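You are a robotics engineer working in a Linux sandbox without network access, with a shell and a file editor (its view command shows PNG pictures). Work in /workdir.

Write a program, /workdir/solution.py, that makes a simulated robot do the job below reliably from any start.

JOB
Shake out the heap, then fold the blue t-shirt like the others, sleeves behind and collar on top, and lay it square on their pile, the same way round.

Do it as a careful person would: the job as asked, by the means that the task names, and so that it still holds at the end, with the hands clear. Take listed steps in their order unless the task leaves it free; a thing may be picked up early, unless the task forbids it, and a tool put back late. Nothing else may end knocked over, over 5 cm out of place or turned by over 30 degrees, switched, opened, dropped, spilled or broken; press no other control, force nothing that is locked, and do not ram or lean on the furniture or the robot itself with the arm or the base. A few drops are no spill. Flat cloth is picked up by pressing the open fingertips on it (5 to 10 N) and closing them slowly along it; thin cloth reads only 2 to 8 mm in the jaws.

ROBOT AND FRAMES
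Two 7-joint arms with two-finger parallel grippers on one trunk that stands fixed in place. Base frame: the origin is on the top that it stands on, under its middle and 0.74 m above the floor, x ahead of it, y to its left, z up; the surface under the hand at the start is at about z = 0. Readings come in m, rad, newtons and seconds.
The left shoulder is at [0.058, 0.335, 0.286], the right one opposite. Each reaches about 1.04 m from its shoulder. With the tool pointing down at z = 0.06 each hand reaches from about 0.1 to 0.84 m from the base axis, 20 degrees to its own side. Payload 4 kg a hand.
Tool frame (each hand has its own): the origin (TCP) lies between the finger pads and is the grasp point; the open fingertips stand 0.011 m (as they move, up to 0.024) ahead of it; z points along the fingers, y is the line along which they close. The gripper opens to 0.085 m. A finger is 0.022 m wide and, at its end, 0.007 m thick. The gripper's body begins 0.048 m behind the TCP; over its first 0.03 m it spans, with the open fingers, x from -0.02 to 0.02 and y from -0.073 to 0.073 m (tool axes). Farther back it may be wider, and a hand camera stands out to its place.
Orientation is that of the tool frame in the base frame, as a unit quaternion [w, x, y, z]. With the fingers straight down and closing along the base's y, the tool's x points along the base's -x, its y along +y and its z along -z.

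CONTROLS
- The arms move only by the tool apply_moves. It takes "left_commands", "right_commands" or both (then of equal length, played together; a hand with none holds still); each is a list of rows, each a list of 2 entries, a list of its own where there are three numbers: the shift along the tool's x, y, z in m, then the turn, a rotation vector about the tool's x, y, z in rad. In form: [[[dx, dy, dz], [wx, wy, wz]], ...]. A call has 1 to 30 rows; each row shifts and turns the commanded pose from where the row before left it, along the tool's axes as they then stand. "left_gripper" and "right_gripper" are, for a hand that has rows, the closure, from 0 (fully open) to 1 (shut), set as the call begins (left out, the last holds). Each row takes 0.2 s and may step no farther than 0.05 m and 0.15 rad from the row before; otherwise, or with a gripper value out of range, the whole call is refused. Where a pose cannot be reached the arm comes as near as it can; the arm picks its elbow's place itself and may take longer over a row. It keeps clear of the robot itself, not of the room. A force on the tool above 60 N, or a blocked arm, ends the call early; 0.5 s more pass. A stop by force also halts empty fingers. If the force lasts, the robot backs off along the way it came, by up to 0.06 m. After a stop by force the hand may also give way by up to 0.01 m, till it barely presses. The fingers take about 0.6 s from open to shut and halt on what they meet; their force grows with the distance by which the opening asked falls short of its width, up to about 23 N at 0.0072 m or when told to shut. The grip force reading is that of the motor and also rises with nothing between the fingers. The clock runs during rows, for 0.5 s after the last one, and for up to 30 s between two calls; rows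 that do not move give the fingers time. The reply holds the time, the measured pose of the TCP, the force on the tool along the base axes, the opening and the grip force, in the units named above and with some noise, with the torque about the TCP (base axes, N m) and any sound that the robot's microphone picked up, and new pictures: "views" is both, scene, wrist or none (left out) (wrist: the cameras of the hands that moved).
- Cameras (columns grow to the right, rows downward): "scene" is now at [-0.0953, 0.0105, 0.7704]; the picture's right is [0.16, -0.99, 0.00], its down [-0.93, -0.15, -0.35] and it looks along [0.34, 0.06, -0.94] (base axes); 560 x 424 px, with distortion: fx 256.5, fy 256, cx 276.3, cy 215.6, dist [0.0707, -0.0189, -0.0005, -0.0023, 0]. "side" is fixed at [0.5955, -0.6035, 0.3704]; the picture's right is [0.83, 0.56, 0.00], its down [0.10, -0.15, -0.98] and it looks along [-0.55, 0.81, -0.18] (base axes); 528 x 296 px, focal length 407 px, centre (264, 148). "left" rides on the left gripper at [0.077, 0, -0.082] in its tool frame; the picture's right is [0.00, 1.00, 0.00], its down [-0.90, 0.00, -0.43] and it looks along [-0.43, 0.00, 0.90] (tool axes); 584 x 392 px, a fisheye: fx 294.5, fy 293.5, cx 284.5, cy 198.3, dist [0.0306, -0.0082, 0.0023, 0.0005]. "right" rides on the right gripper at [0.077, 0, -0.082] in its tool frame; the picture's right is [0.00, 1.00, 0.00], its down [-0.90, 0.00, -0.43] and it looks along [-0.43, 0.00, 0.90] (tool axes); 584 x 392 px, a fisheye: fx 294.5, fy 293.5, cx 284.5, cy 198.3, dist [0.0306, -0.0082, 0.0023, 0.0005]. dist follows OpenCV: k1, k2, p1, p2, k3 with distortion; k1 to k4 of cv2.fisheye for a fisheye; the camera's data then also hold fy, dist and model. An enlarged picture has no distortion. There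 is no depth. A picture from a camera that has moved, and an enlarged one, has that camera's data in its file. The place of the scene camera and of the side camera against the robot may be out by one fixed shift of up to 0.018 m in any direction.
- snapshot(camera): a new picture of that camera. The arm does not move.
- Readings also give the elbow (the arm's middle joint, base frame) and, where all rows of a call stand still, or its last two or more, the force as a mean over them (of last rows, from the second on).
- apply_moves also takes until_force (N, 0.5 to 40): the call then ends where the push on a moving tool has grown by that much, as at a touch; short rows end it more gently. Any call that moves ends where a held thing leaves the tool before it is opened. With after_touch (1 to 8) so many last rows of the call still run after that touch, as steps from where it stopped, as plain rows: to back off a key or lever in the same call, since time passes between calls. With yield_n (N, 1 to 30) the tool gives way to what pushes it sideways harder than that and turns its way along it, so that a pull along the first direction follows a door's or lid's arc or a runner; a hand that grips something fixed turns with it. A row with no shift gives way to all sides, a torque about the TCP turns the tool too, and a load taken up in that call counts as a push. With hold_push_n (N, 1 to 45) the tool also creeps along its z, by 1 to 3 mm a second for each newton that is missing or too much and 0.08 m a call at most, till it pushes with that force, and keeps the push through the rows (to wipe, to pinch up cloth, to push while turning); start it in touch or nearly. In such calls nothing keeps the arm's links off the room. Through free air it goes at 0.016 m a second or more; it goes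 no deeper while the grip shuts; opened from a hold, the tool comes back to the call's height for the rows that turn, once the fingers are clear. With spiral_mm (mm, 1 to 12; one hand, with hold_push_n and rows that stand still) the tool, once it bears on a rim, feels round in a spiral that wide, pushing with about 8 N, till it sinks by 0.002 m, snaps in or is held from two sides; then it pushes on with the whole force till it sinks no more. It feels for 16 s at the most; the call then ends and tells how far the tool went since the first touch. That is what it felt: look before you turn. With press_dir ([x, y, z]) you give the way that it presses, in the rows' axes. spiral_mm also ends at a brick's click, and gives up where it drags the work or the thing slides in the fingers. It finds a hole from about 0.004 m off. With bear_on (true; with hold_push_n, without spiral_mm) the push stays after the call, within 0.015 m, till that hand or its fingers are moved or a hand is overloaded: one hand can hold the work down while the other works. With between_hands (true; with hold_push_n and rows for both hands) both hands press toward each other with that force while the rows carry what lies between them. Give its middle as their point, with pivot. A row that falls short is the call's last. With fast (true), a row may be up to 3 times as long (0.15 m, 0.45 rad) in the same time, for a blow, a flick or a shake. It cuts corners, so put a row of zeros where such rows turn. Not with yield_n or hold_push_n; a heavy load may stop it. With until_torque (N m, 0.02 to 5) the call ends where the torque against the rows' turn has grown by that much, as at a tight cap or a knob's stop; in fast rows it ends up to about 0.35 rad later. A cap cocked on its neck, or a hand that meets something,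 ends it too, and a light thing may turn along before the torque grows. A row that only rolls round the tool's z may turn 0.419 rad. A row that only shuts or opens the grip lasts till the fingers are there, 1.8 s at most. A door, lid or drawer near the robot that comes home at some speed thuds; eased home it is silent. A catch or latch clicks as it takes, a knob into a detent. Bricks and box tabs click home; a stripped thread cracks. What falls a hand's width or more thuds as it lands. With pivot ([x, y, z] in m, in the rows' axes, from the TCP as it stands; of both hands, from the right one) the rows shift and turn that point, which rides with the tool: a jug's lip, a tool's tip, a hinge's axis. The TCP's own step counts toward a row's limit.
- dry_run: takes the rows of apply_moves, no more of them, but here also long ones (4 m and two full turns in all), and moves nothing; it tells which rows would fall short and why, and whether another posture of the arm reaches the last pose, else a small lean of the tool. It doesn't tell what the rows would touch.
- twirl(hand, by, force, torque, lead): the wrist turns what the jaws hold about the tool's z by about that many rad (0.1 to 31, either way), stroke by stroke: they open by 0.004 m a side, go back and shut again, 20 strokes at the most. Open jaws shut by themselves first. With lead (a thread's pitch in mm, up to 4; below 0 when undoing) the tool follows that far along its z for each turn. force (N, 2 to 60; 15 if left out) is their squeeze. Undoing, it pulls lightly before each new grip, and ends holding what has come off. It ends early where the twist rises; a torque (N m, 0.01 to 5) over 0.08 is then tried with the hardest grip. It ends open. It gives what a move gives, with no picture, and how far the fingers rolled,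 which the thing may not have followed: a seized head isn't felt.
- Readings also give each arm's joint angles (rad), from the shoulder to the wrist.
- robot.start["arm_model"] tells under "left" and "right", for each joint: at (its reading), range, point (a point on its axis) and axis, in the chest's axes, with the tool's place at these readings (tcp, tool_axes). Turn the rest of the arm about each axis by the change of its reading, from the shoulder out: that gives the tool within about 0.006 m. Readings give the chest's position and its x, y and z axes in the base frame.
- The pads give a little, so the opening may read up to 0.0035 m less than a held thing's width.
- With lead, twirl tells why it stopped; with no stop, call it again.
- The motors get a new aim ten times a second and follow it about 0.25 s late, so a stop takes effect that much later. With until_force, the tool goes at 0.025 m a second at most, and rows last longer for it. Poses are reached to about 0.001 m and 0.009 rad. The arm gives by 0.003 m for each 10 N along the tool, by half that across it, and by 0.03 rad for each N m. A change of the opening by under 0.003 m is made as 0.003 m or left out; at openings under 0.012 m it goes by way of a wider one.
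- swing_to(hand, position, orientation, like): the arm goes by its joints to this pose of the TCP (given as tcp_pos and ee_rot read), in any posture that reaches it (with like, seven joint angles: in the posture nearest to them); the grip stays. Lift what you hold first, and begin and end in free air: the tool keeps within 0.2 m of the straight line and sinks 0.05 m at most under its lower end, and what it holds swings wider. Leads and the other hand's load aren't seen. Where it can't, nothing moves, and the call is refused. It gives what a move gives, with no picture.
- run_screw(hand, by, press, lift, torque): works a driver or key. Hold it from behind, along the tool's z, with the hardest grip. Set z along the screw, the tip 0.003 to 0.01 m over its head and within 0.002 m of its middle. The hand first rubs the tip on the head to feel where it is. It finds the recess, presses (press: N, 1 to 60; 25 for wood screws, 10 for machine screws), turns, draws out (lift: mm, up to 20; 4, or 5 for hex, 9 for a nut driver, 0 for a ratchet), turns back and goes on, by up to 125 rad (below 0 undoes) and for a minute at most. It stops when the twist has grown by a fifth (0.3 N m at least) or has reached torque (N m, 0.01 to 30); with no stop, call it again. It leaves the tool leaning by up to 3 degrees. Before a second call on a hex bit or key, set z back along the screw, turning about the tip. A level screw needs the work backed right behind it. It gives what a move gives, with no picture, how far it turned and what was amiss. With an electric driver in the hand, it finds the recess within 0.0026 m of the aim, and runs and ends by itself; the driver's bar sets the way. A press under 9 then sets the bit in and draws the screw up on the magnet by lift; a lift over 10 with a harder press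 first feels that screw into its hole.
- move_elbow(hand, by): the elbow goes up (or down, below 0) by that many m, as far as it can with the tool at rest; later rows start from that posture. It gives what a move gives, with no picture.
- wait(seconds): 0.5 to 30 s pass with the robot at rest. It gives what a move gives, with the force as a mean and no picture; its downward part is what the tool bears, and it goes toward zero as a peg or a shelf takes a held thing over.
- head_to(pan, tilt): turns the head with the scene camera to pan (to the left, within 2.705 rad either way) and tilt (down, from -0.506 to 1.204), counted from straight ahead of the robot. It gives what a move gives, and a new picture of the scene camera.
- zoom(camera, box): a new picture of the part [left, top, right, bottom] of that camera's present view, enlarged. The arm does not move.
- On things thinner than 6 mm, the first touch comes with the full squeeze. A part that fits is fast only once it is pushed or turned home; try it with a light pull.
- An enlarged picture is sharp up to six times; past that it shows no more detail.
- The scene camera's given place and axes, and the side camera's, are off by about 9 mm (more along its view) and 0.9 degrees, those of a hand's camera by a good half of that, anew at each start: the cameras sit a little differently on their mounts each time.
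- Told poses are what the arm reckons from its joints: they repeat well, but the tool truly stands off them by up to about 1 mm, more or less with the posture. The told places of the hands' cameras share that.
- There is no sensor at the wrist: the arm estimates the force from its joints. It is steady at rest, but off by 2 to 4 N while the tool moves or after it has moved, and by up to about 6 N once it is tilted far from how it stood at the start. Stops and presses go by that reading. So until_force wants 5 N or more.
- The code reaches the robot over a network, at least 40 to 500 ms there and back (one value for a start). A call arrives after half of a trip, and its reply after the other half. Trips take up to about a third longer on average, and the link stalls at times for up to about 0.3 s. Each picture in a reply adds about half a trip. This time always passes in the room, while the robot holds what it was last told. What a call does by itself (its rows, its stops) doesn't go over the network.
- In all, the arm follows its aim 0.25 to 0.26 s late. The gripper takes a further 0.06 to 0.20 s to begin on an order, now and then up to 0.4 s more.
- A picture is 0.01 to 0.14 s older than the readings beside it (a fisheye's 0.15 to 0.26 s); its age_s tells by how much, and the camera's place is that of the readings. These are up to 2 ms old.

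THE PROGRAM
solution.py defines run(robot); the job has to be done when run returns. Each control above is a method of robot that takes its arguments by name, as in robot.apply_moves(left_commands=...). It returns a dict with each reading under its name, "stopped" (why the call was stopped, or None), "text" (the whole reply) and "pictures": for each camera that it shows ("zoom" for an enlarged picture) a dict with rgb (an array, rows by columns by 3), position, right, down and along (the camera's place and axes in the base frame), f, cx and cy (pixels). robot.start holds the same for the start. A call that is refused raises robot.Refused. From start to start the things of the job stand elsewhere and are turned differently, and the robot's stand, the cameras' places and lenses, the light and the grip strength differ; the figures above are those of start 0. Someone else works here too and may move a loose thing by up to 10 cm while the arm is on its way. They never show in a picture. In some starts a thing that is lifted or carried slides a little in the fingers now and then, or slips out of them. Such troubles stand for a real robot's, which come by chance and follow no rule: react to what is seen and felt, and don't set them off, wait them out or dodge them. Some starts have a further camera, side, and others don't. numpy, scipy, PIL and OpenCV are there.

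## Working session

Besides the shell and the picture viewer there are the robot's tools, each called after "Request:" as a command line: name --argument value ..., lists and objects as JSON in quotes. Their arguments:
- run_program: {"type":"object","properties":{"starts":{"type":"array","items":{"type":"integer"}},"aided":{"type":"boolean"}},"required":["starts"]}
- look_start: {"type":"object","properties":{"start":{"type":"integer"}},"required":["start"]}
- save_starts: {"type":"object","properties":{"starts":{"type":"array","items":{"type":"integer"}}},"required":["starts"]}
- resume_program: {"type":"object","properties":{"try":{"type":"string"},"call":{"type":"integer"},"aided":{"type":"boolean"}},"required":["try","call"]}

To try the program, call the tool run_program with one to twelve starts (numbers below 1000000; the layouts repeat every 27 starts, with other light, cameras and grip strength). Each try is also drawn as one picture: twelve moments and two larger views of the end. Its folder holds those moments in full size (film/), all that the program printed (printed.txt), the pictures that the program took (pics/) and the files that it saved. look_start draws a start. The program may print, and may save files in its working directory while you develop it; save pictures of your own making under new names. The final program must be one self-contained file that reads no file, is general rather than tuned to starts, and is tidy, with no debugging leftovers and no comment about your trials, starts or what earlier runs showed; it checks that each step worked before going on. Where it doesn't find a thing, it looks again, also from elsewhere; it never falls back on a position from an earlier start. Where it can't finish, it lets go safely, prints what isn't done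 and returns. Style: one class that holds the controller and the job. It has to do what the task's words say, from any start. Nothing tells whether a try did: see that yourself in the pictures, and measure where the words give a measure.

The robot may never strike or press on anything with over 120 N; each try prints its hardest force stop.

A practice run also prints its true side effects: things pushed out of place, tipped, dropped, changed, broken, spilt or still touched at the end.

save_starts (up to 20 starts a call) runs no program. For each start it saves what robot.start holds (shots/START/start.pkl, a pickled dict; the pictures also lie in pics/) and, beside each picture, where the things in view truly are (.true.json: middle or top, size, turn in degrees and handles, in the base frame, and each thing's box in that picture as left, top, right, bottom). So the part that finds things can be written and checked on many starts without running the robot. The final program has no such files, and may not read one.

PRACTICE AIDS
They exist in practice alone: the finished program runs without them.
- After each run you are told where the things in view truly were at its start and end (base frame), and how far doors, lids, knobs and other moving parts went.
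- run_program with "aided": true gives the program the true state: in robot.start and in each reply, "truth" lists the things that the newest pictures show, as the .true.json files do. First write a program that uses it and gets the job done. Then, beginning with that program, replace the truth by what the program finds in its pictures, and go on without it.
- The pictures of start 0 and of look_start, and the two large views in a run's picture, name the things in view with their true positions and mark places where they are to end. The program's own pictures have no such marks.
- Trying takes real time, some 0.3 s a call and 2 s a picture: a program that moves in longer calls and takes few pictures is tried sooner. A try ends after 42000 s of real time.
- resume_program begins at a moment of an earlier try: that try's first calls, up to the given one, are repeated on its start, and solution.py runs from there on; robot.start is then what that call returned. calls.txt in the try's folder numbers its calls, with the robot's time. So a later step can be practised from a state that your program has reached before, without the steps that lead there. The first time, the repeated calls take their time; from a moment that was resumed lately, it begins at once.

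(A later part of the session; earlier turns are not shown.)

View /tmp/a.png

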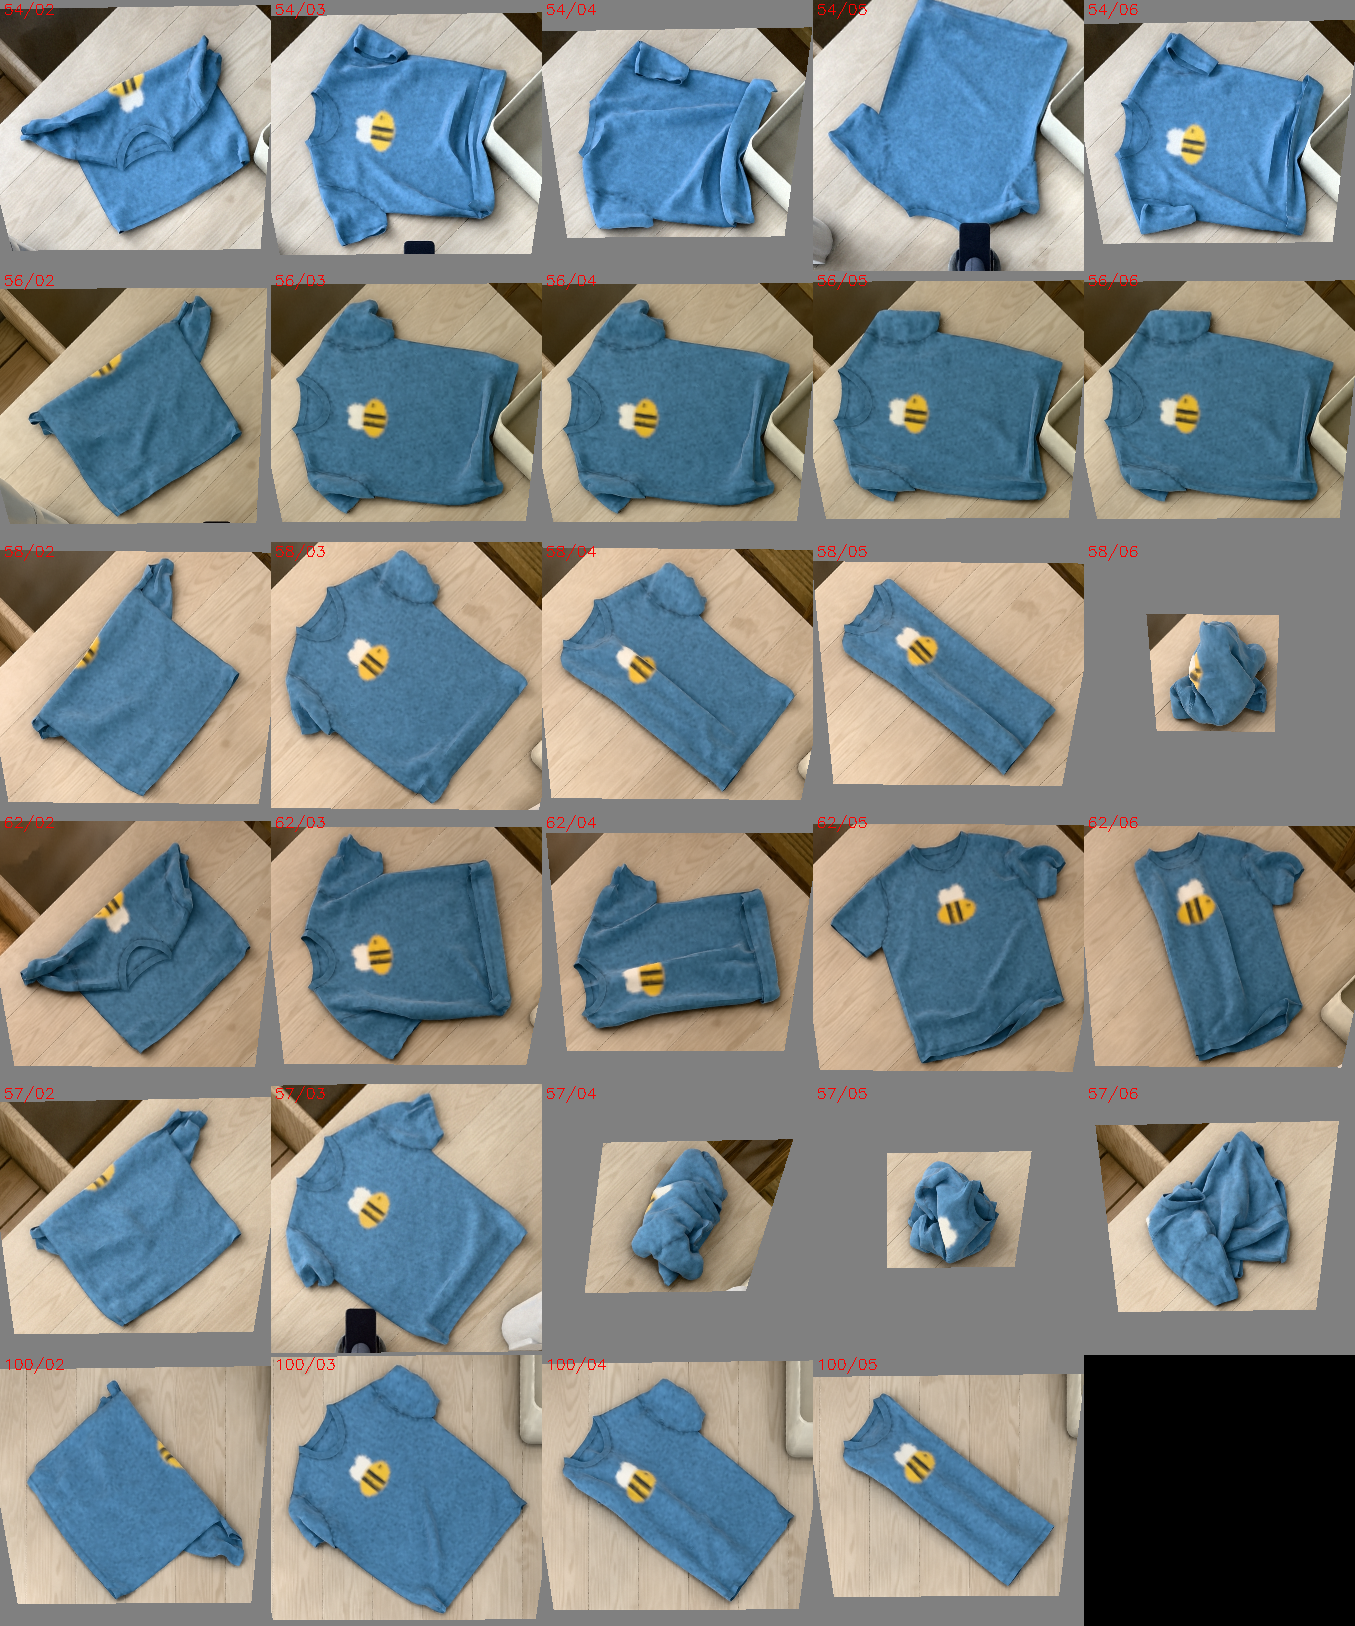

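```bash
cd /workdir/runs; for s in 54 56; do echo "=== $s"; grep -n -E "^basin|^table" 012_start$s/log.txt | cut -c1-2600; done; echo; sed -n 186,226p 012_start56/log.txt | cut -c1-220
```

```text
=== 54
39:table namespace(centre=array([0.02619823, 0.15594268]), angle=np.float64(0.7766715171374766), half=array([0.399, 0.6  ]), height=0.0) pile namespace(centre=array([-0.15751878,  0.42561716]), angle=np.float64(0.2530727415391776), half=array([0.108, 0.087]), height=0.04)
56:basin namespace(centre=array([ 0.31568735, -0.29564398]), angle=np.float64(2.3474678439323733), half=array([0.1475, 0.1125]), height=0.085) {'name': 'washing basin', 'centre': [0.314, -0.293, 0.043], 'size': [0.295, 0.225, 0.085], 'yaw': -45.0, 'tilt': 0, 'foot_top_z': [0.0, 0.085]} middle [0.33363232 0.06165421] spots [(0.025, [0.53, -0.02], 158), (0.024, [0.53, -0.07], 142), (0.011, [0.13, -0.0], 22), (0.01, [0.13, 0.07], -7), (0.01, [0.11, 0.03], 7), (0.006, [0.53, 0.03], 172), (0.003, [0.13, -0.03], 38), (0.001, [0.45, 0.27], -128), (-0.0, [0.23, 0.27], -53), (-0.001, [0.26, -0.11], 68), (-0.001, [0.29, -0.13], 82), (-0.005, [0.19, -0.05], 53), (-0.007, [0.51, -0.11], 128), (-0.007, [0.19, 0.12], -22), (-0.007, [0.35, -0.13], 98), (-0.008, [0.47, 0.23], -142), (-0.008, [0.13, 0.23], -38), (-0.008, [0.51, 0.09], -172), (-0.011, [0.26, 0.27], -68), (-0.011, [0.33, 0.29], -98), (-0.012, [0.38, 0.27], -112), (-0.013, [0.4, -0.09], 112), (-0.017, [0.51, 0.16], -158), (-0.02, [0.33, 0.27], -82)]
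=== 56
39:table namespace(centre=array([0.02984071, 0.15593507]), angle=np.float64(0.7941248096574199), half=array([0.399, 0.597]), height=0.0) pile namespace(centre=array([-0.10952407,  0.43552962]), angle=np.float64(0.6894050545377599), half=array([0.10875, 0.08775]), height=0.04)
56:basin namespace(centre=array([ 0.32130435, -0.29221628]), angle=np.float64(2.3649211364523164), half=array([0.1475, 0.1125]), height=0.085) {'name': 'washing basin', 'centre': [0.32, -0.29, 0.043], 'size': [0.295, 0.225, 0.085], 'yaw': -45.0, 'tilt': 0, 'foot_top_z': [0.0, 0.085]} middle [0.35029899 0.06165421] spots [(0.025, [0.55, -0.02], 158), (0.023, [0.57, -0.09], 142), (0.015, [0.13, 0.03], 7), (0.013, [0.13, 0.02], 22), (0.011, [0.55, 0.03], 172), (0.006, [0.13, 0.07], -7), (0.006, [0.43, 0.29], -128), (0.003, [0.13, -0.03], 38), (0.001, [0.26, -0.09], 68), (0.0, [0.19, 0.12], -22), (-0.0, [0.23, 0.27], -53), (-0.001, [0.51, -0.11], 128), (-0.003, [0.17, 0.23], -38), (-0.004, [0.31, -0.13], 82), (-0.007, [0.35, -0.13], 98), (-0.008, [0.47, 0.23], -142), (-0.008, [0.51, 0.09], -172), (-0.009, [0.35, 0.29], -98), (-0.009, [0.27, -0.11], 53), (-0.011, [0.26, 0.27], -68), (-0.012, [0.38, 0.29], -112), (-0.012, [0.51, 0.18], -158), (-0.014, [0.31, 0.29], -82), (-0.016, [0.38, -0.09], 112)]

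72 apply_moves[7] hang_up<shake_by_hem<fold_and_stack clock 214.4 real 47/2917 STOP stopped in row 2 (left hand): the force on the tool changed by as much as was asked; the commanded pose now lies on the row's line, as f
     l tip [0.3477, 0.1897, 0.4693] yaw/lean [3.18, -0.24, 0.15] F [-0.5, -3.9, -2.6] gap 0.0032 29.5 [0.0, -0.2, -0.3, 1.5, -0.1, 1.6, -0.4]
     r tip [0.3487, -0.0653, 0.4676] yaw/lean [3.17, -0.15, -0.28] F [-1.1, 4.4, 0.8] gap 0.0032 29.9 [0.7, -0.0, 0.1, 1.3, -0.1, 1.5, -0.6]
     T ([[0.336, 0.192, 0.443], [0.335, -0.073, 0.454], [0.357, -0.092, 0.156], [0.382, 0.248, 0.19]], [0.351, 0.079, 0.096], 0.15, 0.489)
73 apply_moves[8] hang_up<shake_by_hem<fold_and_stack clock 217.0 real 77/2995 
     l tip [0.3485, 0.1823, 0.4696] yaw/lean [3.18, -0.24, 0.15] F [0.5, -1.3, -2.6] gap 0.0032 30.2 [0.1, -0.2, -0.3, 1.4, -0.1, 1.6, -0.4]
     r tip [0.349, -0.0577, 0.4679] yaw/lean [3.17, -0.15, -0.27] F [0.8, 2.8, 0.9] gap 0.0032 29.7 [0.7, -0.0, 0.1, 1.3, -0.1, 1.5, -0.7]
     T ([[0.337, 0.185, 0.443], [0.335, -0.066, 0.455], [0.366, -0.113, 0.159], [0.406, 0.239, 0.184]], [0.34, 0.082, 0.092], 0.16, 0.49)
74 snapshot[] picture<print_shows<shake_by_hem clock None real 15/3009 
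     T ([[0.337, 0.185, 0.443], [0.335, -0.066, 0.455], [0.37, -0.083, 0.154], [0.387, 0.253, 0.186]], [0.392, 0.086, 0.091], 0.19, 0.489)
  PLAN cost 70 strain 17.7 handicap 2 lay_out of 5 1.6s clear {'llean': '25@7', 'rlean': '15@7', 'smooth': 20}
75 apply_moves[8] follow<follow<lay_out clock 222.5 real 201/3211 
     l tip [0.2673, 0.3152, 0.4575] yaw/lean [4.16, -0.01, -0.08] F [0.9, 0.1, -1.3] gap 0.0032 30.3 [-0.2, -0.2, -0.2, 1.5, 0.0, 1.9, -1.1]
     r tip [0.4644, 0.1778, 0.4572] yaw/lean [4.13, -0.21, -0.33] F [-1.0, 1.2, 0.9] gap 0.0032 30.0 [0.8, 0.6, -0.1, 0.6, 0.0, 1.6, 0.1]
     T ([[0.256, 0.305, 0.433], [0.467, 0.163, 0.444], [0.487, 0.143, 0.149], [0.224, 0.378, 0.168]], [0.355, 0.249, 0.078], 0.14, 0.477)
76 apply_moves[8] follow<follow<lay_out clock 225.6 real 155/3366 
     l tip [0.2451, 0.2736, 0.3426] yaw/lean [4.6, -0.03, 0.06] F [0.0, -1.0, -0.2] gap 0.0032 29.7 [-0.3, -0.3, -0.3, 1.9, -0.2, 1.5, -1.4]
     r tip [0.483, 0.2412, 0.344] yaw/lean [4.63, -0.18, -0.4] F [-1.0, 0.4, 1.0] gap 0.0032 29.7 [0.8, 0.7, -0.1, 0.8, -0.0, 1.2, 0.6]
     T ([[0.24, 0.257, 0.32], [0.492, 0.23, 0.33], [0.499, 0.212, 0.032], [0.198, 0.254, 0.051]], [0.368, 0.342, 0.002], 0.22, 0.361)
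77 apply_moves[8] follow<follow<lay_out clock 229.6 real 176/3542 
     l tip [0.2178, 0.065, 0.153] yaw/lean [4.54, 0.23, 0.25] F [0.6, -0.2, 1.4] gap 0.0032 29.4 [0.2, 0.2, -0.6, 2.2, -0.3, 0.8, -1.9]
     r tip [0.4554, 0.0333, 0.1539] yaw/lean [4.62, 0.03, -0.3] F [-2.0, 1.1, 1.7] gap 0.0032 30.6 [0.4, 0.6, -0.2, 1.6, -0.2, 0.9, 1.0]
     T ([[0.208, 0.044, 0.136], [0.461, 0.021, 0.139], [0.537, 0.219, -0.019], [0.168, 0.258, 0.004]], [0.368, 0.343, 0.002], 0.67, 0.17)
78 apply_moves[7] follow<follow<lay_out clock 232.5 real 98/3640 
     l tip [0.1956, -0.1092, 0.0106] yaw/lean [4.61, -0.05, -0.09] F [0.4, 0.6, -0.5] gap 0.0032 29.3 [1.3, 0.8, 0.0, 1.7, 0.1, 0.7, -2.9]
     r tip [0.432, -0.1419, 0.0122] yaw/lean [4.58, 0.16, -0.32] F [-2.1, 2.7, 1.3] gap 0.0032 29.3 [-0.0, 0.8, -0.3, 1.9, -0.2, 0.6, 1.4]
     T ([[0.194, -0.121, 0.001], [0.436, -0.153, 0.001], [0.562, 0.137, 0.001], [0.158, 0.185, 0.004]], [0.362, 0.272, 0.002], 0.87, 0.031)
79 apply_moves[5] follow<follow<let_go clock 235.4 real 77/3717 
     l tip [0.1903, -0.1403, 0.0244] yaw/lean [4.61, -0.08, 0.11] F [0.0, -0.1, -1.9] gap 0.0203 0.0 [1.4, 0.7, 0.1, 1.8, 0.0, 0.5, -2.8]
     r tip [0.4286, -0.1722, 0.0258] yaw/lean [4.56, 0.22, -0.28] F [-0.1, 0.5, 3.1] gap 0.0203 0.0 [-0.0, 0.7, -0.3, 1.8, -0.2, 0.8, 1.4]
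     T ([[0.195, -0.123, 0.002], [0.433, -0.156, 0.003], [0.562, 0.137, 0.001], [0.158, 0.185, 0.004]], [0.362, 0.272, 0.002], 0.89, 0.029)
80 apply_moves[24] follow<follow<let_go clock 241.3 real 19/3736 
     l tip [0.3332, 0.5392, 0.2291] yaw/lean [6.28, -0.04, -0.05] F [1.7, 0.8, -1.3] gap 0.0203 0.1 [0.1, 0.1, 0.8, 2.0, -0.1, 1.0, -2.4]
     r tip [0.3306, -0.539, 0.2307] yaw/lean [3.58, -0.07, 0.06] F [-1.8, 0.6, -0.1] gap 0.0203 0.1 [-0.5, 0.1, 0.2, 2.0, -0.0, 1.0, 1.1]
81 snapshot[] picture<turn_head<look clock None real 2/3738 
82 zoom[] enlarged<look<look clock None real 3/3742 
  LOOK 3 share 0.94 emblem [0.33714506 0.11325029] {'name': 'blue t-shirt', 'centre': [0.337, 0.074, 0.006], 'corners': [[0.435, -0.163, 0.021], [0.557, 0.169, 0.015], [0.192, 0.24, 0.014], [0.19, -0.134, 0.01]], 'top_z'
  FRONT 0.0047 namespace(centre=array([ 0.30315702, -0.14684557]), angle=np.float64(1.428696888729812), half=array([0., 0.]), height=0.0, spread=(1, -1), filled=np.float64(0.9705593610484152))
  FLANKS [[0.145, 0.151, 0.154, 0.156, 0.156, 0.156, 0.157, 0.158, 0.158, 0.158, 0.162, 0.173, 0.195, 0.196, 0.189, 0.173, 0.161], [0.155, 0.156, 0.156, 0.157, 0.156, 0.156, 0.156, 0.156, 0.157, 0.157, 0.187, 0.194, 0.22
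  HEM 0.0058 namespace(centre=array([ 0.3007425, -0.1315054]), angle=np.float64(1.3809271671288421), half=array([0., 0.]), height=0.0)
  STEP tuck
```

```bash
cd /workdir/runs; sed -n 317,420p 012_start100/log.txt | cut -c1-230
```

```text
  STEP stack
110 head_to[] turn_head<locate_pile<stack clock 294.3 real 9/4219 
111 snapshot[] picture<turn_head<locate_pile clock None real 2/4220 
112 zoom[] enlarged<locate_pile<stack clock None real 1/4222 
113 head_to[] turn_head<stack<fold_and_stack clock 297.4 real 8/4230 
114 snapshot[] picture<turn_head<stack clock None real 2/4232 
  PLAN cost 76 strain 14.1 handicap 0 stacking_plan of 4 4.6s clear {'llean': '12@15', 'lroll': '4@2', 'rlean': '20@16', 'smooth': 31}
115 swing_to[] swing<set_out<pinch clock 314.6 real 47/4284 
     l tip [0.3303, 0.5398, 0.2299] yaw/lean [1.09, 0.01, -0.05] F [-0.7, -0.6, -0.7] gap 0.02 0.0 [-0.1, 0.1, 0.6, 1.9, -0.0, 1.1, 2.7]
116 swing_to[] swing<set_out<pinch clock 320.3 real 15/4299 
     r tip [0.3305, -0.5396, 0.23] yaw/lean [1.18, 0.05, 0.01] F [-2.7, 1.2, -2.6] gap 0.0205 0.1 [-0.1, 0.2, 0.6, 1.9, -0.1, 1.1, -1.2]
117 apply_moves[15] follow<follow<set_out clock 324.7 real 11/4310 
     l tip [0.3339, 0.0567, 0.1537] yaw/lean [-0.61, -0.08, 0.05] F [-0.2, -0.1, -1.2] gap 0.0601 0.0 [0.7, 0.3, -0.1, 2.0, 0.1, 0.8, 2.9]
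     r tip [0.4241, -0.0152, 0.1515] yaw/lean [2.48, 0.01, -0.12] F [0.6, 2.9, -0.8] gap 0.0605 0.0 [0.6, 0.5, -0.0, 1.7, -0.1, 0.9, -1.2]
118 apply_moves[3] follow<follow<pinch clock 326.1 real 5/4315 
     l tip [0.3348, 0.0574, 0.041] yaw/lean [-0.62, -0.05, 0.03] F [-0.1, -1.4, -1.3] gap 0.0601 0.0 [0.6, 0.5, -0.2, 2.1, 0.3, 0.5, 2.7]
     r tip [0.4242, -0.0145, 0.0425] yaw/lean [2.47, 0.04, -0.03] F [-1.9, 2.0, -3.2] gap 0.0605 0.0 [0.7, 0.7, 0.0, 1.7, -0.1, 0.8, -1.3]
119 apply_moves[2] follow<follow<pinch clock 328.1 real 38/4353 
     l tip [0.3338, 0.0566, 0.0047] yaw/lean [-0.62, -0.05, 0.04] F [-1.6, 0.4, -1.0] gap 0.0601 0.0 [0.7, 0.6, -0.2, 2.1, 0.3, 0.4, 2.7]
     r tip [0.425, -0.0139, 0.0038] yaw/lean [2.47, 0.03, -0.02] F [-1.8, 0.8, -2.5] gap 0.0605 0.0 [0.7, 0.8, 0.0, 1.7, -0.1, 0.7, -1.3]
     T ([[0.261, -0.149, 0.002], [0.266, -0.151, 0.008], [0.456, 0.11, 0.009], [0.412, 0.153, 0.008]], [0.515, 0.191, 0.002], 0.44, 0.031)
120 apply_moves[3] pinch<stack<fold_and_stack clock 329.3 real 36/4389 
     l tip [0.3352, 0.0563, -0.0011] yaw/lean [-0.63, -0.05, 0.04] F [-0.9, 1.4, 5.6] gap 0.0601 1.1 [0.7, 0.6, -0.2, 2.1, 0.3, 0.3, 2.7]
     r tip [0.4254, -0.0136, -0.0018] yaw/lean [2.47, 0.02, -0.02] F [-0.5, 0.8, 9.0] gap 0.0612 2.9 [0.7, 0.8, 0.0, 1.7, -0.1, 0.7, -1.3]
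     T ([[0.261, -0.149, 0.002], [0.266, -0.151, 0.008], [0.455, 0.109, 0.009], [0.412, 0.153, 0.008]], [0.514, 0.19, 0.002], 0.43, 0.03)
121 apply_moves[4] pinch<stack<fold_and_stack clock 331.6 real 101/4490 
     l tip [0.3543, 0.0783, 0.004] yaw/lean [-0.62, -0.05, 0.04] F [-1.3, -0.6, 13.7] gap 0.0073 17.3 [0.6, 0.6, -0.2, 2.1, 0.3, 0.3, 2.7]
     r tip [0.4453, 0.0119, 0.0036] yaw/lean [2.47, 0.02, -0.02] F [-0.1, 0.5, 11.1] gap 0.0073 18.7 [0.7, 0.8, 0.0, 1.6, -0.1, 0.7, -1.3]
     T ([[0.292, -0.105, 0.002], [0.303, -0.107, 0.006], [0.46, 0.117, 0.009], [0.414, 0.158, 0.007]], [0.514, 0.195, 0.002], 0.38, 0.033)
122 apply_moves[7] follow<follow<stack clock 334.4 real 135/4625 
     l tip [0.4046, 0.1518, 0.1405] yaw/lean [-0.64, -0.32, -0.22] F [1.8, -1.5, -1.6] gap 0.0068 17.5 [0.8, 0.3, 0.1, 2.1, 0.6, 0.7, 2.6]
     r tip [0.4971, 0.0763, 0.139] yaw/lean [2.48, -0.06, -0.04] F [-2.3, 3.1, -1.7] gap 0.0068 17.9 [0.8, 0.7, 0.1, 1.2, -0.1, 1.1, -1.4]
     T ([[0.394, 0.038, 0.002], [0.403, 0.034, 0.005], [0.463, 0.134, 0.043], [0.422, 0.118, 0.008]], [0.523, 0.2, 0.002], 0.22, 0.165)
123 apply_moves[7] follow<follow<stack clock 336.9 real 100/4725 
     l tip [0.4398, 0.1974, 0.2747] yaw/lean [-0.52, -0.49, -0.31] F [1.1, -2.3, -1.8] gap 0.0068 16.7 [0.9, 0.1, 0.1, 2.0, 0.7, 1.1, 2.6]
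     r tip [0.5345, 0.1224, 0.2723] yaw/lean [2.47, -0.22, -0.09] F [-0.5, 1.8, -1.8] gap 0.0068 16.8 [0.9, 0.7, 0.2, 0.9, -0.0, 1.3, -1.5]
     T ([[0.467, 0.171, 0.079], [0.499, 0.138, 0.085], [0.487, 0.176, 0.173], [0.472, 0.173, 0.135]], [0.5, 0.2, 0.087], 0.1, 0.299)
  MISS 0.008 drift 0.37 {'left': [1.2, 0.1, 0.4, 2.0, 0.6, 1.0, 2.6], 'right': [0.9, 0.7, 0.2, 0.9, -0.0, 1.3, -1.5]}
124 apply_moves[10] follow<follow<stack clock 339.9 real 112/4836 
     l tip [0.1714, 0.1743, 0.2778] yaw/lean [-0.46, -0.24, -0.18] F [1.0, -0.3, -2.3] gap 0.0068 17.2 [1.1, -0.2, -0.2, 2.1, 0.2, 1.4, 2.2]
     r tip [0.2751, 0.1124, 0.2797] yaw/lean [2.6, -0.01, 0.08] F [1.1, 1.4, -2.4] gap 0.0068 17.0 [1.2, 0.5, 0.1, 1.2, 0.0, 1.5, -1.7]
     T ([[0.199, 0.144, 0.082], [0.248, 0.114, 0.09], [0.222, 0.154, 0.174], [0.207, 0.149, 0.136]], [0.24, 0.181, 0.087], 0.1, 0.302)
125 apply_moves[10] follow<follow<stack clock 343.5 real 124/4960 
     l tip [-0.1233, 0.1926, 0.277] yaw/lean [-0.22, 0.06, -0.09] F [0.7, 0.0, 0.4] gap 0.0068 17.0 [1.3, -0.2, -0.8, 2.0, -0.3, 1.4, 1.3]
     r tip [-0.0056, 0.1727, 0.2793] yaw/lean [3.0, 0.13, -0.02] F [-1.6, 1.5, -2.2] gap 0.0068 16.7 [1.5, 0.5, -0.1, 1.3, -0.1, 1.4, -1.8]
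     T ([[-0.119, 0.182, 0.077], [-0.026, 0.176, 0.091], [-0.085, 0.193, 0.162], [-0.103, 0.183, 0.128]], [-0.056, 0.21, 0.083], 0.09, 0.303)
126 apply_moves[9] follow<follow<stack clock 347.0 real 113/5073 
     l tip [-0.3135, 0.2128, 0.2784] yaw/lean [0.21, 0.25, -0.07] F [0.2, 1.2, -0.6] gap 0.0068 16.7 [1.7, 0.2, -1.2, 1.8, 0.0, 1.0, 0.1]
     r tip [-0.203, 0.26, 0.2772] yaw/lean [3.46, 0.42, -0.26] F [-1.8, 0.1, -2.6] gap 0.0064 15.2 [1.6, 0.6, -0.4, 1.3, -0.2, 0.9, -1.4]
     T ([[-0.325, 0.209, 0.079], [-0.228, 0.257, 0.09], [-0.29, 0.23, 0.161], [-0.305, 0.215, 0.128]], [-0.262, 0.268, 0.085], 0.1, 0.302)
  MISS 0.004 drift 0.41 {'left': [2.0, 0.1, -0.8, 1.8, -0.1, 1.0, 0.2], 'right': [1.6, 0.6, -0.3, 1.3, -0.2, 0.9, -1.4]}
127 head_to[] turn_head<follow<stack clock 349.7 real 98/5171 
     T ([[-0.324, 0.204, 0.079], [-0.227, 0.254, 0.09], [-0.29, 0.229, 0.161], [-0.304, 0.212, 0.128]], [-0.261, 0.266, 0.085], 0.1, 0.302)
128 snapshot[] picture<turn_head<follow clock None real 7/5178 
     T ([[-0.324, 0.204, 0.079], [-0.227, 0.254, 0.09], [-0.29, 0.228, 0.161], [-0.304, 0.212, 0.128]], [-0.261, 0.266, 0.085], 0.1, 0.302)
129 apply_moves[2] follow<follow<stack clock 351.0 real 38/5216 
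     l tip [-0.3156, 0.2131, 0.2387] yaw/lean [0.29, 0.12, -0.15] F [1.4, 0.8, -0.9] gap 0.0068 16.4 [1.9, 0.4, -1.0, 1.8, 0.2, 1.1, -0.1]
     r tip [-0.2036, 0.2605, 0.2375] yaw/lean [3.48, 0.4, -0.2] F [-2.3, 1.2, -0.7] gap 0.0064 15.5 [1.6, 0.6, -0.3, 1.3, -0.1, 1.0, -1.4]
     T ([[-0.309, 0.203, 0.038], [-0.228, 0.254, 0.05], [-0.285, 0.229, 0.123], [-0.295, 0.214, 0.089]], [-0.262, 0.267, 0.046], 0.1, 0.262)
130 apply_moves[9] follow<follow<stack clock 354.5 real 125/5342 
     l tip [-0.2629, 0.0882, 0.1193] yaw/lean [0.42, 0.09, -0.16] F [-0.2, -0.2, -1.2] gap 0.0068 17.2 [1.8, 0.6, -0.8, 1.8, 0.3, 0.9, -0.0]
     r tip [-0.151, 0.135, 0.119] yaw/lean [3.55, 0.26, 0.0] F [-1.3, 2.7, -3.2] gap 0.0064 14.6 [1.6, 0.6, -0.3, 1.6, -0.1, 0.8, -1.4]
     T ([[-0.309, 0.207, 0.034], [-0.227, 0.249, 0.047], [-0.271, 0.181, 0.071], [-0.287, 0.189, 0.061]], [-0.257, 0.248, 0.013], 0.19, 0.144)
131 apply_moves[5] follow<follow<stack clock 356.9 real 107/5449 
     l tip [-0.2315, 0.0184, 0.0585] yaw/lean [0.39, 0.05, -0.06] F [0.7, 1.4, 1.2] gap 0.0068 17.7 [1.9, 0.6, -0.5, 1.9, 0.3, 0.7, 0.2]
     r tip [-0.1202, 0.064, 0.0583] yaw/lean [3.53, 0.25, 0.11] F [-4.3, 1.8, 0.0] gap 0.0064 14.8 [1.6, 0.7, -0.3, 1.8, -0.1, 0.7, -1.3]
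     T ([[-0.307, 0.184, 0.047], [-0.217, 0.211, 0.052], [-0.254, 0.132, 0.066], [-0.275, 0.153, 0.061]], [-0.251, 0.215, 0.043], 0.24, 0.085)
132 apply_moves[9] follow<follow<let_go clock 363.6 real 225/5674 
     l tip [-0.2229, -0.0056, 0.0677] yaw/lean [0.42, 0.44, -0.3] F [-0.3, 1.2, -1.6] gap 0.0299 0.1 [2.6, 1.0, 1.2, 1.8, -1.3, 1.6, 1.7]
     r tip [-0.1099, 0.0397, 0.0703] yaw/lean [3.49, 0.17, 0.29] F [-0.3, 2.2, -3.2] gap 0.0304 0.0 [1.6, 0.7, -0.3, 1.7, -0.1, 1.0, -1.5]
     | left hand out of reach, approached as far as the arm can: row 9 (row 9: the arm would meet the other arm; short by 0.006 m and 0.087 rad)
     T ([[-0.307, 0.184, 0.046], [-0.217, 0.211, 0.052], [-0.254, 0.132, 0.066], [-0.276, 0.153, 0.06]], [-0.251, 0.215, 0.043], 0.25, 0.085)
  MISS 0.007 drift 1.98 {'left': [1.3, 0.9, -0.8, 1.8, -0.0, 0.8, 0.7], 'right': [1.7, 0.7, -0.2, 1.7, -0.1, 1.0, -1.5]}
133 apply_moves[20] follow<follow<let_go clock 366.6 real 56/5729 
     l tip [-0.2213, -0.0093, 0.1294] yaw/lean [0.42, 0.52, -0.35] F [0.2, 0.8, -1.3] gap 0.0299 0.2 [2.6, 1.1, 1.5, 1.8, -1.3, 2.0, 1.7]
     r tip [-0.1097, 0.0378, 0.1399] yaw/lean [3.52, 0.16, 0.26] F [-0.2, 1.0, -1.3] gap 0.0304 0.1 [1.6, 0.6, -0.3, 1.7, -0.1, 1.1, -1.5]
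     | left hand out of reach, approached as far as the arm can: row 2 (row 2: the arm would meet the robot's body; short by 0.01 m and 0.017 rad)
134 apply_moves[19] follow<follow<let_go clock 367.4 real 5/5735 
     l tip [-0.2213, -0.0092, 0.1292] yaw/lean [0.42, 0.52, -0.35] F [0.1, 0.9, -1.3] gap 0.0299 0.0 [2.6, 1.1, 1.5, 1.8, -1.3, 2.0, 1.7]
     r tip [-0.107, 0.0452, 0.1499] yaw/lean [3.49, 0.19, 0.23] F [-1.0, -0.6, -1.5] gap 0.0304 0.1 [1.6, 0.5, -0.3, 1.7, -0.1, 1.1, -1.5]
     | left hand out of reach, approached as far as the arm can: row 1 (row 1: the arm would meet the robot's body; short by 0.023 m and 0.122 rad)
     | right hand out of reach, approached as far as the arm can: row 1 (row 1: the arm would meet the robot's body; short by 0.005 m and 0.017 rad)
135 apply_moves[18] follow<follow<let_go clock 368.3 real 4/5738 
     l tip [-0.2214, -0.0092, 0.1293] yaw/lean [0.42, 0.52, -0.35] F [0.2, 0.9, -1.4] gap 0.0299 0.0 [2.6, 1.1, 1.5, 1.8, -1.3, 2.0, 1.7]
     r tip [-0.1027, 0.0659, 0.1693] yaw/lean [3.44, 0.2, 0.17] F [0.3, 0.1, -1.6] gap 0.0304 0.1 [1.6, 0.5, -0.3, 1.6, -0.1, 1.1, -1.5]
     | left hand out of reach, approached as far as the arm can: row 1 (row 1: the arm would meet the robot's body; short by 0.038 m and 0.122 rad)
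  SETBACK an arm fell short
136 apply_moves[3] park<park<fold_and_stack clock 369.4 real 3/5741 
     l tip [-0.2214, -0.0092, 0.1305] yaw/lean [0.42, 0.52, -0.35] F [-0.3, 1.0, -1.4] gap 0.0299 0.0 [2.6, 1.1, 1.5, 1.8, -1.3, 2.0, 1.7]
     | left hand out of reach, approached as far as the arm can: row 2 (row 2: the arm would meet the robot's body; short by 0.025 m and 0.0 rad)
137 apply_moves[2] park<park<fold_and_stack clock 370.4 real 2/5744 
     r tip [-0.1023, 0.0652, 0.1771] yaw/lean [3.44, 0.2, 0.17] F [-0.7, -0.2, -0.4] gap 0.0304 0.0 [1.6, 0.5, -0.3, 1.6, -0.1, 1.2, -1.5]
138 swing_to REFUSED swing_to was refused: it found no way there; nothing moved
['0.19/99/0.00/99 ends', '0.67/15/0.68/3 hem', '0.98/5/1.00/3 tuck', '0.73/5/1.03/8 tuck', '0.45/4/1.02/99 stack', '[0.438 0.144]', 'an arm fell short']
  SETBACK swing_to was refused: it found no way there; nothing moved
139 apply_moves[3] park<park<trial clock 372.7 real 2/5752 
     l tip [-0.2213, -0.0092, 0.1303] yaw/lean [0.42, 0.52, -0.35] F [-0.2, 1.0, -1.4] gap 0.0299 0.0 [2.6, 1.1, 1.5, 1.8, -1.3, 2.0, 1.7]
     | left hand out of reach, approached as far as the arm can: row 2 (row 2: the arm would meet the robot's body; short by 0.025 m and 0.0 rad)
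140 apply_moves[2] park<park<trial clock 373.8 real 3/5755 
     r tip [-0.1024, 0.0653, 0.1767] yaw/lean [3.44, 0.2, 0.17] F [-0.6, 0.0, -0.4] gap 0.0304 0.1 [1.6, 0.5, -0.3, 1.6, -0.1, 1.2, -1.5]
141 swing_to REFUSED swing_to was refused: it found no way there; nothing moved
Traceback (most recent call last):
  File "solution.py", line 1166, in fold_and_stack
    step(*arguments)
```

```bash
cd /workdir/runs; sed -n 192,226p 012_start57/log.txt | cut -c1-200 | grep -v " T "; echo ......; sed -n 281,302p 012_start57/log.txt | cut -c1-200| grep -v " T "; echo ......; sed -n 360,400p 012_start58/log.txt | cut -c1-200| grep -v " T "; ls 012_start100; tail -5 012_start100/calls.txt | cut -c1-400
```

```text
  PLAN cost 36 strain 5.1 handicap -7 lay_out of 5 3.2s clear {'rlean': '12@7', 'smooth': 19}
75 apply_moves[8] follow<follow<lay_out clock 195.0 real 142/2845 
     l tip [0.3308, 0.1607, 0.4565] yaw/lean [0.69, -0.06, -0.02] F [-1.2, -1.3, -0.9] gap 0.0036 37.2 [0.6, 0.0, -0.0, 1.3, 0.0, 1.8, 1.9]
     r tip [0.4782, -0.0508, 0.4563] yaw/lean [3.79, -0.13, -0.13] F [-0.5, 1.0, 0.2] gap 0.0032 43.8 [0.5, 0.4, -0.2, 0.9, 0.0, 1.7, 0.0]
76 apply_moves[8] follow<follow<lay_out clock 197.5 real 79/2923 
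     l tip [0.2869, 0.1603, 0.3419] yaw/lean [1.0, -0.04, -0.17] F [-1.4, -0.2, 0.0] gap 0.0036 37.5 [0.6, 0.0, -0.2, 1.7, 0.1, 1.6, 1.3]
     r tip [0.4919, 0.0024, 0.3427] yaw/lean [4.11, -0.14, -0.25] F [0.0, 1.2, 1.5] gap 0.0032 44.0 [0.4, 0.4, -0.3, 1.3, -0.0, 1.3, 0.3]
77 apply_moves[8] follow<follow<lay_out clock 199.9 real 80/3003 
     l tip [0.158, -0.0068, 0.1544] yaw/lean [0.96, -0.13, -0.38] F [-0.3, -0.7, -1.4] gap 0.0036 37.3 [1.2, 0.6, -0.3, 1.7, 0.3, 1.3, 0.5]
     r tip [0.363, -0.1649, 0.1531] yaw/lean [4.1, -0.03, -0.3] F [-0.8, 0.9, 1.6] gap 0.0027 43.7 [-0.0, 0.2, -0.3, 2.2, -0.4, 0.7, 0.9]
78 apply_moves[7] follow<follow<lay_out clock 202.1 real 85/3088 
     l tip [0.0508, -0.1466, 0.012] yaw/lean [0.98, -0.37, -0.42] F [-1.9, 0.0, -0.8] gap 0.0036 37.2 [1.7, 1.1, -0.2, 1.1, 0.4, 1.5, 0.2]
     r tip [0.255, -0.3037, 0.0116] yaw/lean [4.07, 0.08, -0.52] F [0.4, 0.3, 0.4] gap 0.0027 44.4 [-0.8, 0.7, -0.3, 2.5, -0.5, 0.4, 1.9]
79 apply_moves[5] follow<follow<let_go clock 204.1 real 74/3161 
     l tip [0.0311, -0.171, 0.026] yaw/lean [0.97, -0.35, -0.37] F [-1.3, 0.8, -2.4] gap 0.0196 0.1 [1.7, 1.1, -0.2, 1.0, 0.4, 1.5, 0.2]
     r tip [0.2379, -0.3289, 0.0254] yaw/lean [4.07, 0.09, -0.51] F [1.9, 1.7, 0.3] gap 0.02 0.1 [-0.9, 0.6, -0.3, 2.5, -0.4, 0.5, 1.9]
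80 apply_moves[27] follow<follow<let_go clock 205.6 real 13/3174 
     l tip [0.0545, -0.1659, 0.1322] yaw/lean [1.05, -0.17, -0.22] F [-1.8, -0.6, -1.2] gap 0.0196 0.0 [1.5, 0.8, -0.3, 1.3, 0.3, 1.4, 0.2]
     r tip [0.2443, -0.333, 0.1347] yaw/lean [4.05, 0.01, -0.26] F [0.5, 1.4, 0.3] gap 0.02 0.1 [-0.7, 0.0, -0.3, 2.4, -0.3, 0.8, 1.6]
     | left hand out of reach, approached as far as the arm can: row 4 (row 4: the arm would meet the other arm; short by 0.026 m and 0.052 rad)
81 apply_moves[24] follow<follow<let_go clock 206.4 real 4/3179 
     l tip [0.0542, -0.166, 0.1319] yaw/lean [1.05, -0.17, -0.22] F [-1.9, -0.4, -1.2] gap 0.0196 0.0 [1.5, 0.8, -0.3, 1.3, 0.3, 1.4, 0.2]
     r tip [0.2489, -0.3369, 0.1372] yaw/lean [4.03, -0.0, -0.24] F [0.7, 0.5, 1.8] gap 0.02 0.1 [-0.7, 0.0, -0.3, 2.4, -0.3, 0.8, 1.5]
     | left hand out of reach, approached as far as the arm can: row 1 (row 1: the arm would meet the other arm; short by 0.04 m and 0.087 rad)
82 apply_moves[24] follow<follow<let_go clock 207.3 real 5/3183 
     l tip [0.0542, -0.166, 0.132] yaw/lean [1.05, -0.17, -0.22] F [-2.0, -0.6, -1.4] gap 0.0196 0.0 [1.5, 0.8, -0.3, 1.3, 0.3, 1.4, 0.2]
     r tip [0.2538, -0.3414, 0.1396] yaw/lean [4.0, -0.02, -0.23] F [2.5, 1.2, 1.5] gap 0.02 0.0 [-0.7, 0.0, -0.3, 2.4, -0.3, 0.8, 1.5]
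     | left hand out of reach, approached as far as the arm can: row 1 (row 1: the arm would meet the other arm; short by 0.043 m and 0.087 rad)
  SETBACK an arm fell short
83 apply_moves[2] park<park<fold_and_stack clock 208.5 real 4/3188 
......
  PLAN cost 55 strain 5.6 handicap -25 lay_out of 5 1.7s clear {'llean': '17@6', 'lyaw': '7@5', 'smooth': 25}
100 apply_moves[10] follow<follow<lay_out clock 259.4 real 127/4035 
     l tip [0.0606, -0.0527, 0.3799] yaw/lean [-0.02, -0.4, -0.05] F [-3.6, -1.2, -0.9] gap 0.004 43.8 [2.5, 0.3, 0.9, 1.4, 0.2, 1.7, 1.6]
     r tip [0.3623, -0.4245, 0.3803] yaw/lean [2.39, -0.0, 0.02] F [0.6, -1.2, 1.4] gap 0.0032 43.7 [0.0, -0.0, 0.3, 1.6, 0.0, 1.6, -0.5]
101 apply_moves[9] follow<follow<lay_out clock 263.6 real 130/4165 
     l tip [0.0396, -0.0724, 0.3725] yaw/lean [-0.02, -0.6, -0.08] F [-1.7, 0.5, -1.9] gap 0.004 44.1 [1.7, 0.5, -0.6, 1.2, 0.7, 1.9, 1.0]
     r tip [0.363, -0.4231, 0.37] yaw/lean [2.45, 0.01, 0.02] F [-0.2, 1.7, 1.4] gap 0.0032 44.2 [0.0, 0.0, 0.3, 1.6, 0.0, 1.6, -0.4]
     | left hand out of reach, approached as far as the arm can: row 2 (row 2: the arm would meet the robot's body; short by 0.009 m and 0.052 rad)
102 apply_moves[9] follow<follow<lay_out clock 265.4 real 81/4246 
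     l tip [0.0225, -0.0874, 0.3655] yaw/lean [-0.07, -0.58, -0.01] F [-2.3, -1.7, -0.7] gap 0.004 43.9 [1.5, 0.5, -0.9, 1.2, 0.8, 2.0, 0.9]
     r tip [0.3625, -0.423, 0.36] yaw/lean [2.49, 0.02, 0.04] F [0.4, -0.2, -0.5] gap 0.0032 44.1 [0.0, 0.0, 0.3, 1.6, 0.0, 1.5, -0.4]
     | left hand out of reach, approached as far as the arm can: row 1 (row 1: the arm would meet the robot's body; short by 0.017 m and 0.052 rad)
103 apply_moves[8] follow<follow<lay_out clock 267.1 real 47/4293 
     l tip [0.0217, -0.0879, 0.3661] yaw/lean [-0.07, -0.58, -0.01] F [-3.2, -1.7, -1.1] gap 0.004 43.8 [1.5, 0.5, -0.9, 1.2, 0.8, 2.0, 0.9]
     r tip [0.3668, -0.4164, 0.3424] yaw/lean [2.52, 0.04, 0.03] F [-0.6, -1.1, 1.8] gap 0.0032 44.1 [0.1, 0.0, 0.3, 1.6, 0.0, 1.5, -0.4]
     | left hand out of reach, approached as far as the arm can: row 1 (row 1: the arm would meet the robot's body; short by 0.02 m and 0.122 rad)
  SETBACK an arm fell short
104 apply_moves[2] park<park<fold_and_stack clock 268.7 real 35/4327 
......
     l tip [0.4122, 0.1125, 0.2686] yaw/lean [-0.52, -0.48, -0.16] F [1.4, -1.0, -2.6] gap 0.0071 18.2 [1.2, 0.1, 0.3, 1.9, 0.5, 1.0, 2.5]
     r tip [0.5207, 0.0276, 0.2655] yaw/lean [5.59, -0.14, 0.0] F [-1.8, 0.1, 0.0] gap 0.0088 18.9 [0.7, 0.6, -0.0, 1.1, 0.1, 1.3, 1.7]
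  MISS 0.014 drift 0.33 {'left': [1.5, 0.1, 0.6, 1.9, 0.5, 1.0, 2.6], 'right': [0.7, 0.6, -0.0, 1.1, 0.1, 1.3, 1.7]}
126 apply_moves[8] follow<follow<stack clock 360.0 real 104/5031 
     l tip [0.1425, 0.1666, 0.2791] yaw/lean [-0.52, -0.16, -0.18] F [2.1, -1.0, -2.2] gap 0.0071 17.9 [1.4, -0.2, 0.0, 2.1, 0.2, 1.4, 2.2]
     r tip [0.2628, 0.097, 0.2789] yaw/lean [5.64, 0.08, 0.03] F [-2.3, -1.2, -1.1] gap 0.0088 18.8 [1.0, 0.5, -0.2, 1.3, 0.0, 1.5, 1.4]
127 apply_moves[8] follow<follow<stack clock 362.7 real 91/5122 
     l tip [-0.0838, 0.2097, 0.2796] yaw/lean [-0.51, -0.15, -0.09] F [2.8, -1.4, -2.1] gap 0.0071 17.7 [1.7, -0.2, -0.6, 2.0, -0.0, 1.4, 1.3]
     r tip [0.041, 0.1512, 0.2774] yaw/lean [5.76, 0.08, 0.06] F [-1.4, -2.2, 2.1] gap 0.0088 19.0 [1.4, 0.5, -0.2, 1.3, 0.0, 1.5, 1.0]
128 apply_moves[8] follow<follow<stack clock 365.4 real 97/5220 
     l tip [-0.185, 0.3691, 0.2793] yaw/lean [5.3, -0.03, 0.12] F [0.6, -0.5, -1.3] gap 0.0071 17.9 [2.1, -0.2, -1.1, 1.9, -0.0, 1.3, 0.9]
     r tip [-0.1129, 0.2522, 0.2782] yaw/lean [5.34, 0.06, -0.15] F [-2.0, -1.0, -0.6] gap 0.0088 18.6 [1.8, 0.6, -0.2, 1.0, 0.1, 1.3, 0.3]
129 apply_moves[8] follow<follow<stack clock 368.2 real 90/5310 
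     l tip [-0.0029, 0.5433, 0.2779] yaw/lean [5.01, -0.03, 0.02] F [-1.8, -1.7, -0.4] gap 0.0071 17.9 [2.7, -0.6, -1.0, 2.0, -0.5, 1.5, 0.9]
     r tip [0.0241, 0.419, 0.2835] yaw/lean [5.13, -0.23, -0.47] F [-2.5, 0.5, -0.3] gap 0.0083 18.3 [1.8, 0.8, 0.1, 0.8, 0.3, 1.1, 0.2]
130 head_to[] turn_head<follow<stack clock 371.1 real 100/5410 
131 snapshot[] picture<turn_head<follow clock None real 12/5422 
132 apply_moves[3] follow<follow<stack clock 372.8 real 41/5464 
     l tip [-0.003, 0.5421, 0.2448] yaw/lean [5.0, -0.12, -0.05] F [-0.2, -0.4, -0.2] gap 0.0071 17.6 [2.6, -0.5, -1.0, 2.1, -0.5, 1.4, 1.0]
     r tip [0.022, 0.4245, 0.2614] yaw/lean [5.24, -0.25, -0.45] F [-1.8, 0.5, -0.8] gap 0.0083 18.1 [1.8, 0.8, 0.0, 0.8, 0.3, 1.1, 0.3]
     | right hand out of reach, approached as far as the arm can: row 2 (row 2: the arm would meet the other arm; short by 0.005 m and 0.017 rad)
133 apply_moves[1] follow<follow<stack clock 374.0 real 44/5508 STOP stopped in row 1 (left hand): the arm was blocked (arm near the other arm); the commanded pose is now the measured one
     l tip [-0.0033, 0.5423, 0.2452] yaw/lean [5.0, -0.12, -0.05] F [-0.1, -0.6, -1.4] gap 0.0071 17.9 [2.6, -0.5, -1.0, 2.1, -0.5, 1.4, 1.0]
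     r tip [0.022, 0.4244, 0.2618] yaw/lean [5.24, -0.25, -0.45] F [0.3, 0.6, -1.0] gap 0.0083 18.6 [1.8, 0.8, 0.0, 0.8, 0.3, 1.1, 0.3]
     | left hand out of reach, approached as far as the arm can: row 1 (row 1: the arm would meet the other arm; short by 0.009 m and 0.035 rad)
     | right hand out of reach, approached as far as the arm can: row 1 (row 1: the arm would meet the other arm; short by 0.011 m and 0.052 rad)
     | stops so far: 1
134 apply_moves[10] retrace<stack<fold_and_stack clock 375.7 real 69/5576 
     l tip [-0.0027, 0.5428, 0.2288] yaw/lean [4.98, -0.17, -0.09] F [1.3, -0.4, 0.0] gap 0.0071 17.6 [2.7, -0.3, -1.0, 2.2, -0.5, 1.3, 0.9]
     r tip [0.0222, 0.4245, 0.2613] yaw/lean [5.24, -0.25, -0.45] F [0.5, 1.3, -0.8] gap 0.0083 18.6 [1.8, 0.8, 0.0, 0.8, 0.3, 1.1, 0.3]
     | right hand out of reach, approached as far as the arm can: row 1 (row 1: the arm would meet the other arm; short by 0.019 m and 0.087 rad)
     | stops so far: 1
calls.txt
film
film.png
log.txt
look01.pkl
look02.pkl
look03.pkl
look04.pkl
look05.pkl
pics
printed.txt
self.pkl
solution.py
137 370.4 s apply_moves
138 371.7 s wait
139 372.7 s apply_moves
140 373.8 s apply_moves
141 375.1 s wait
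```

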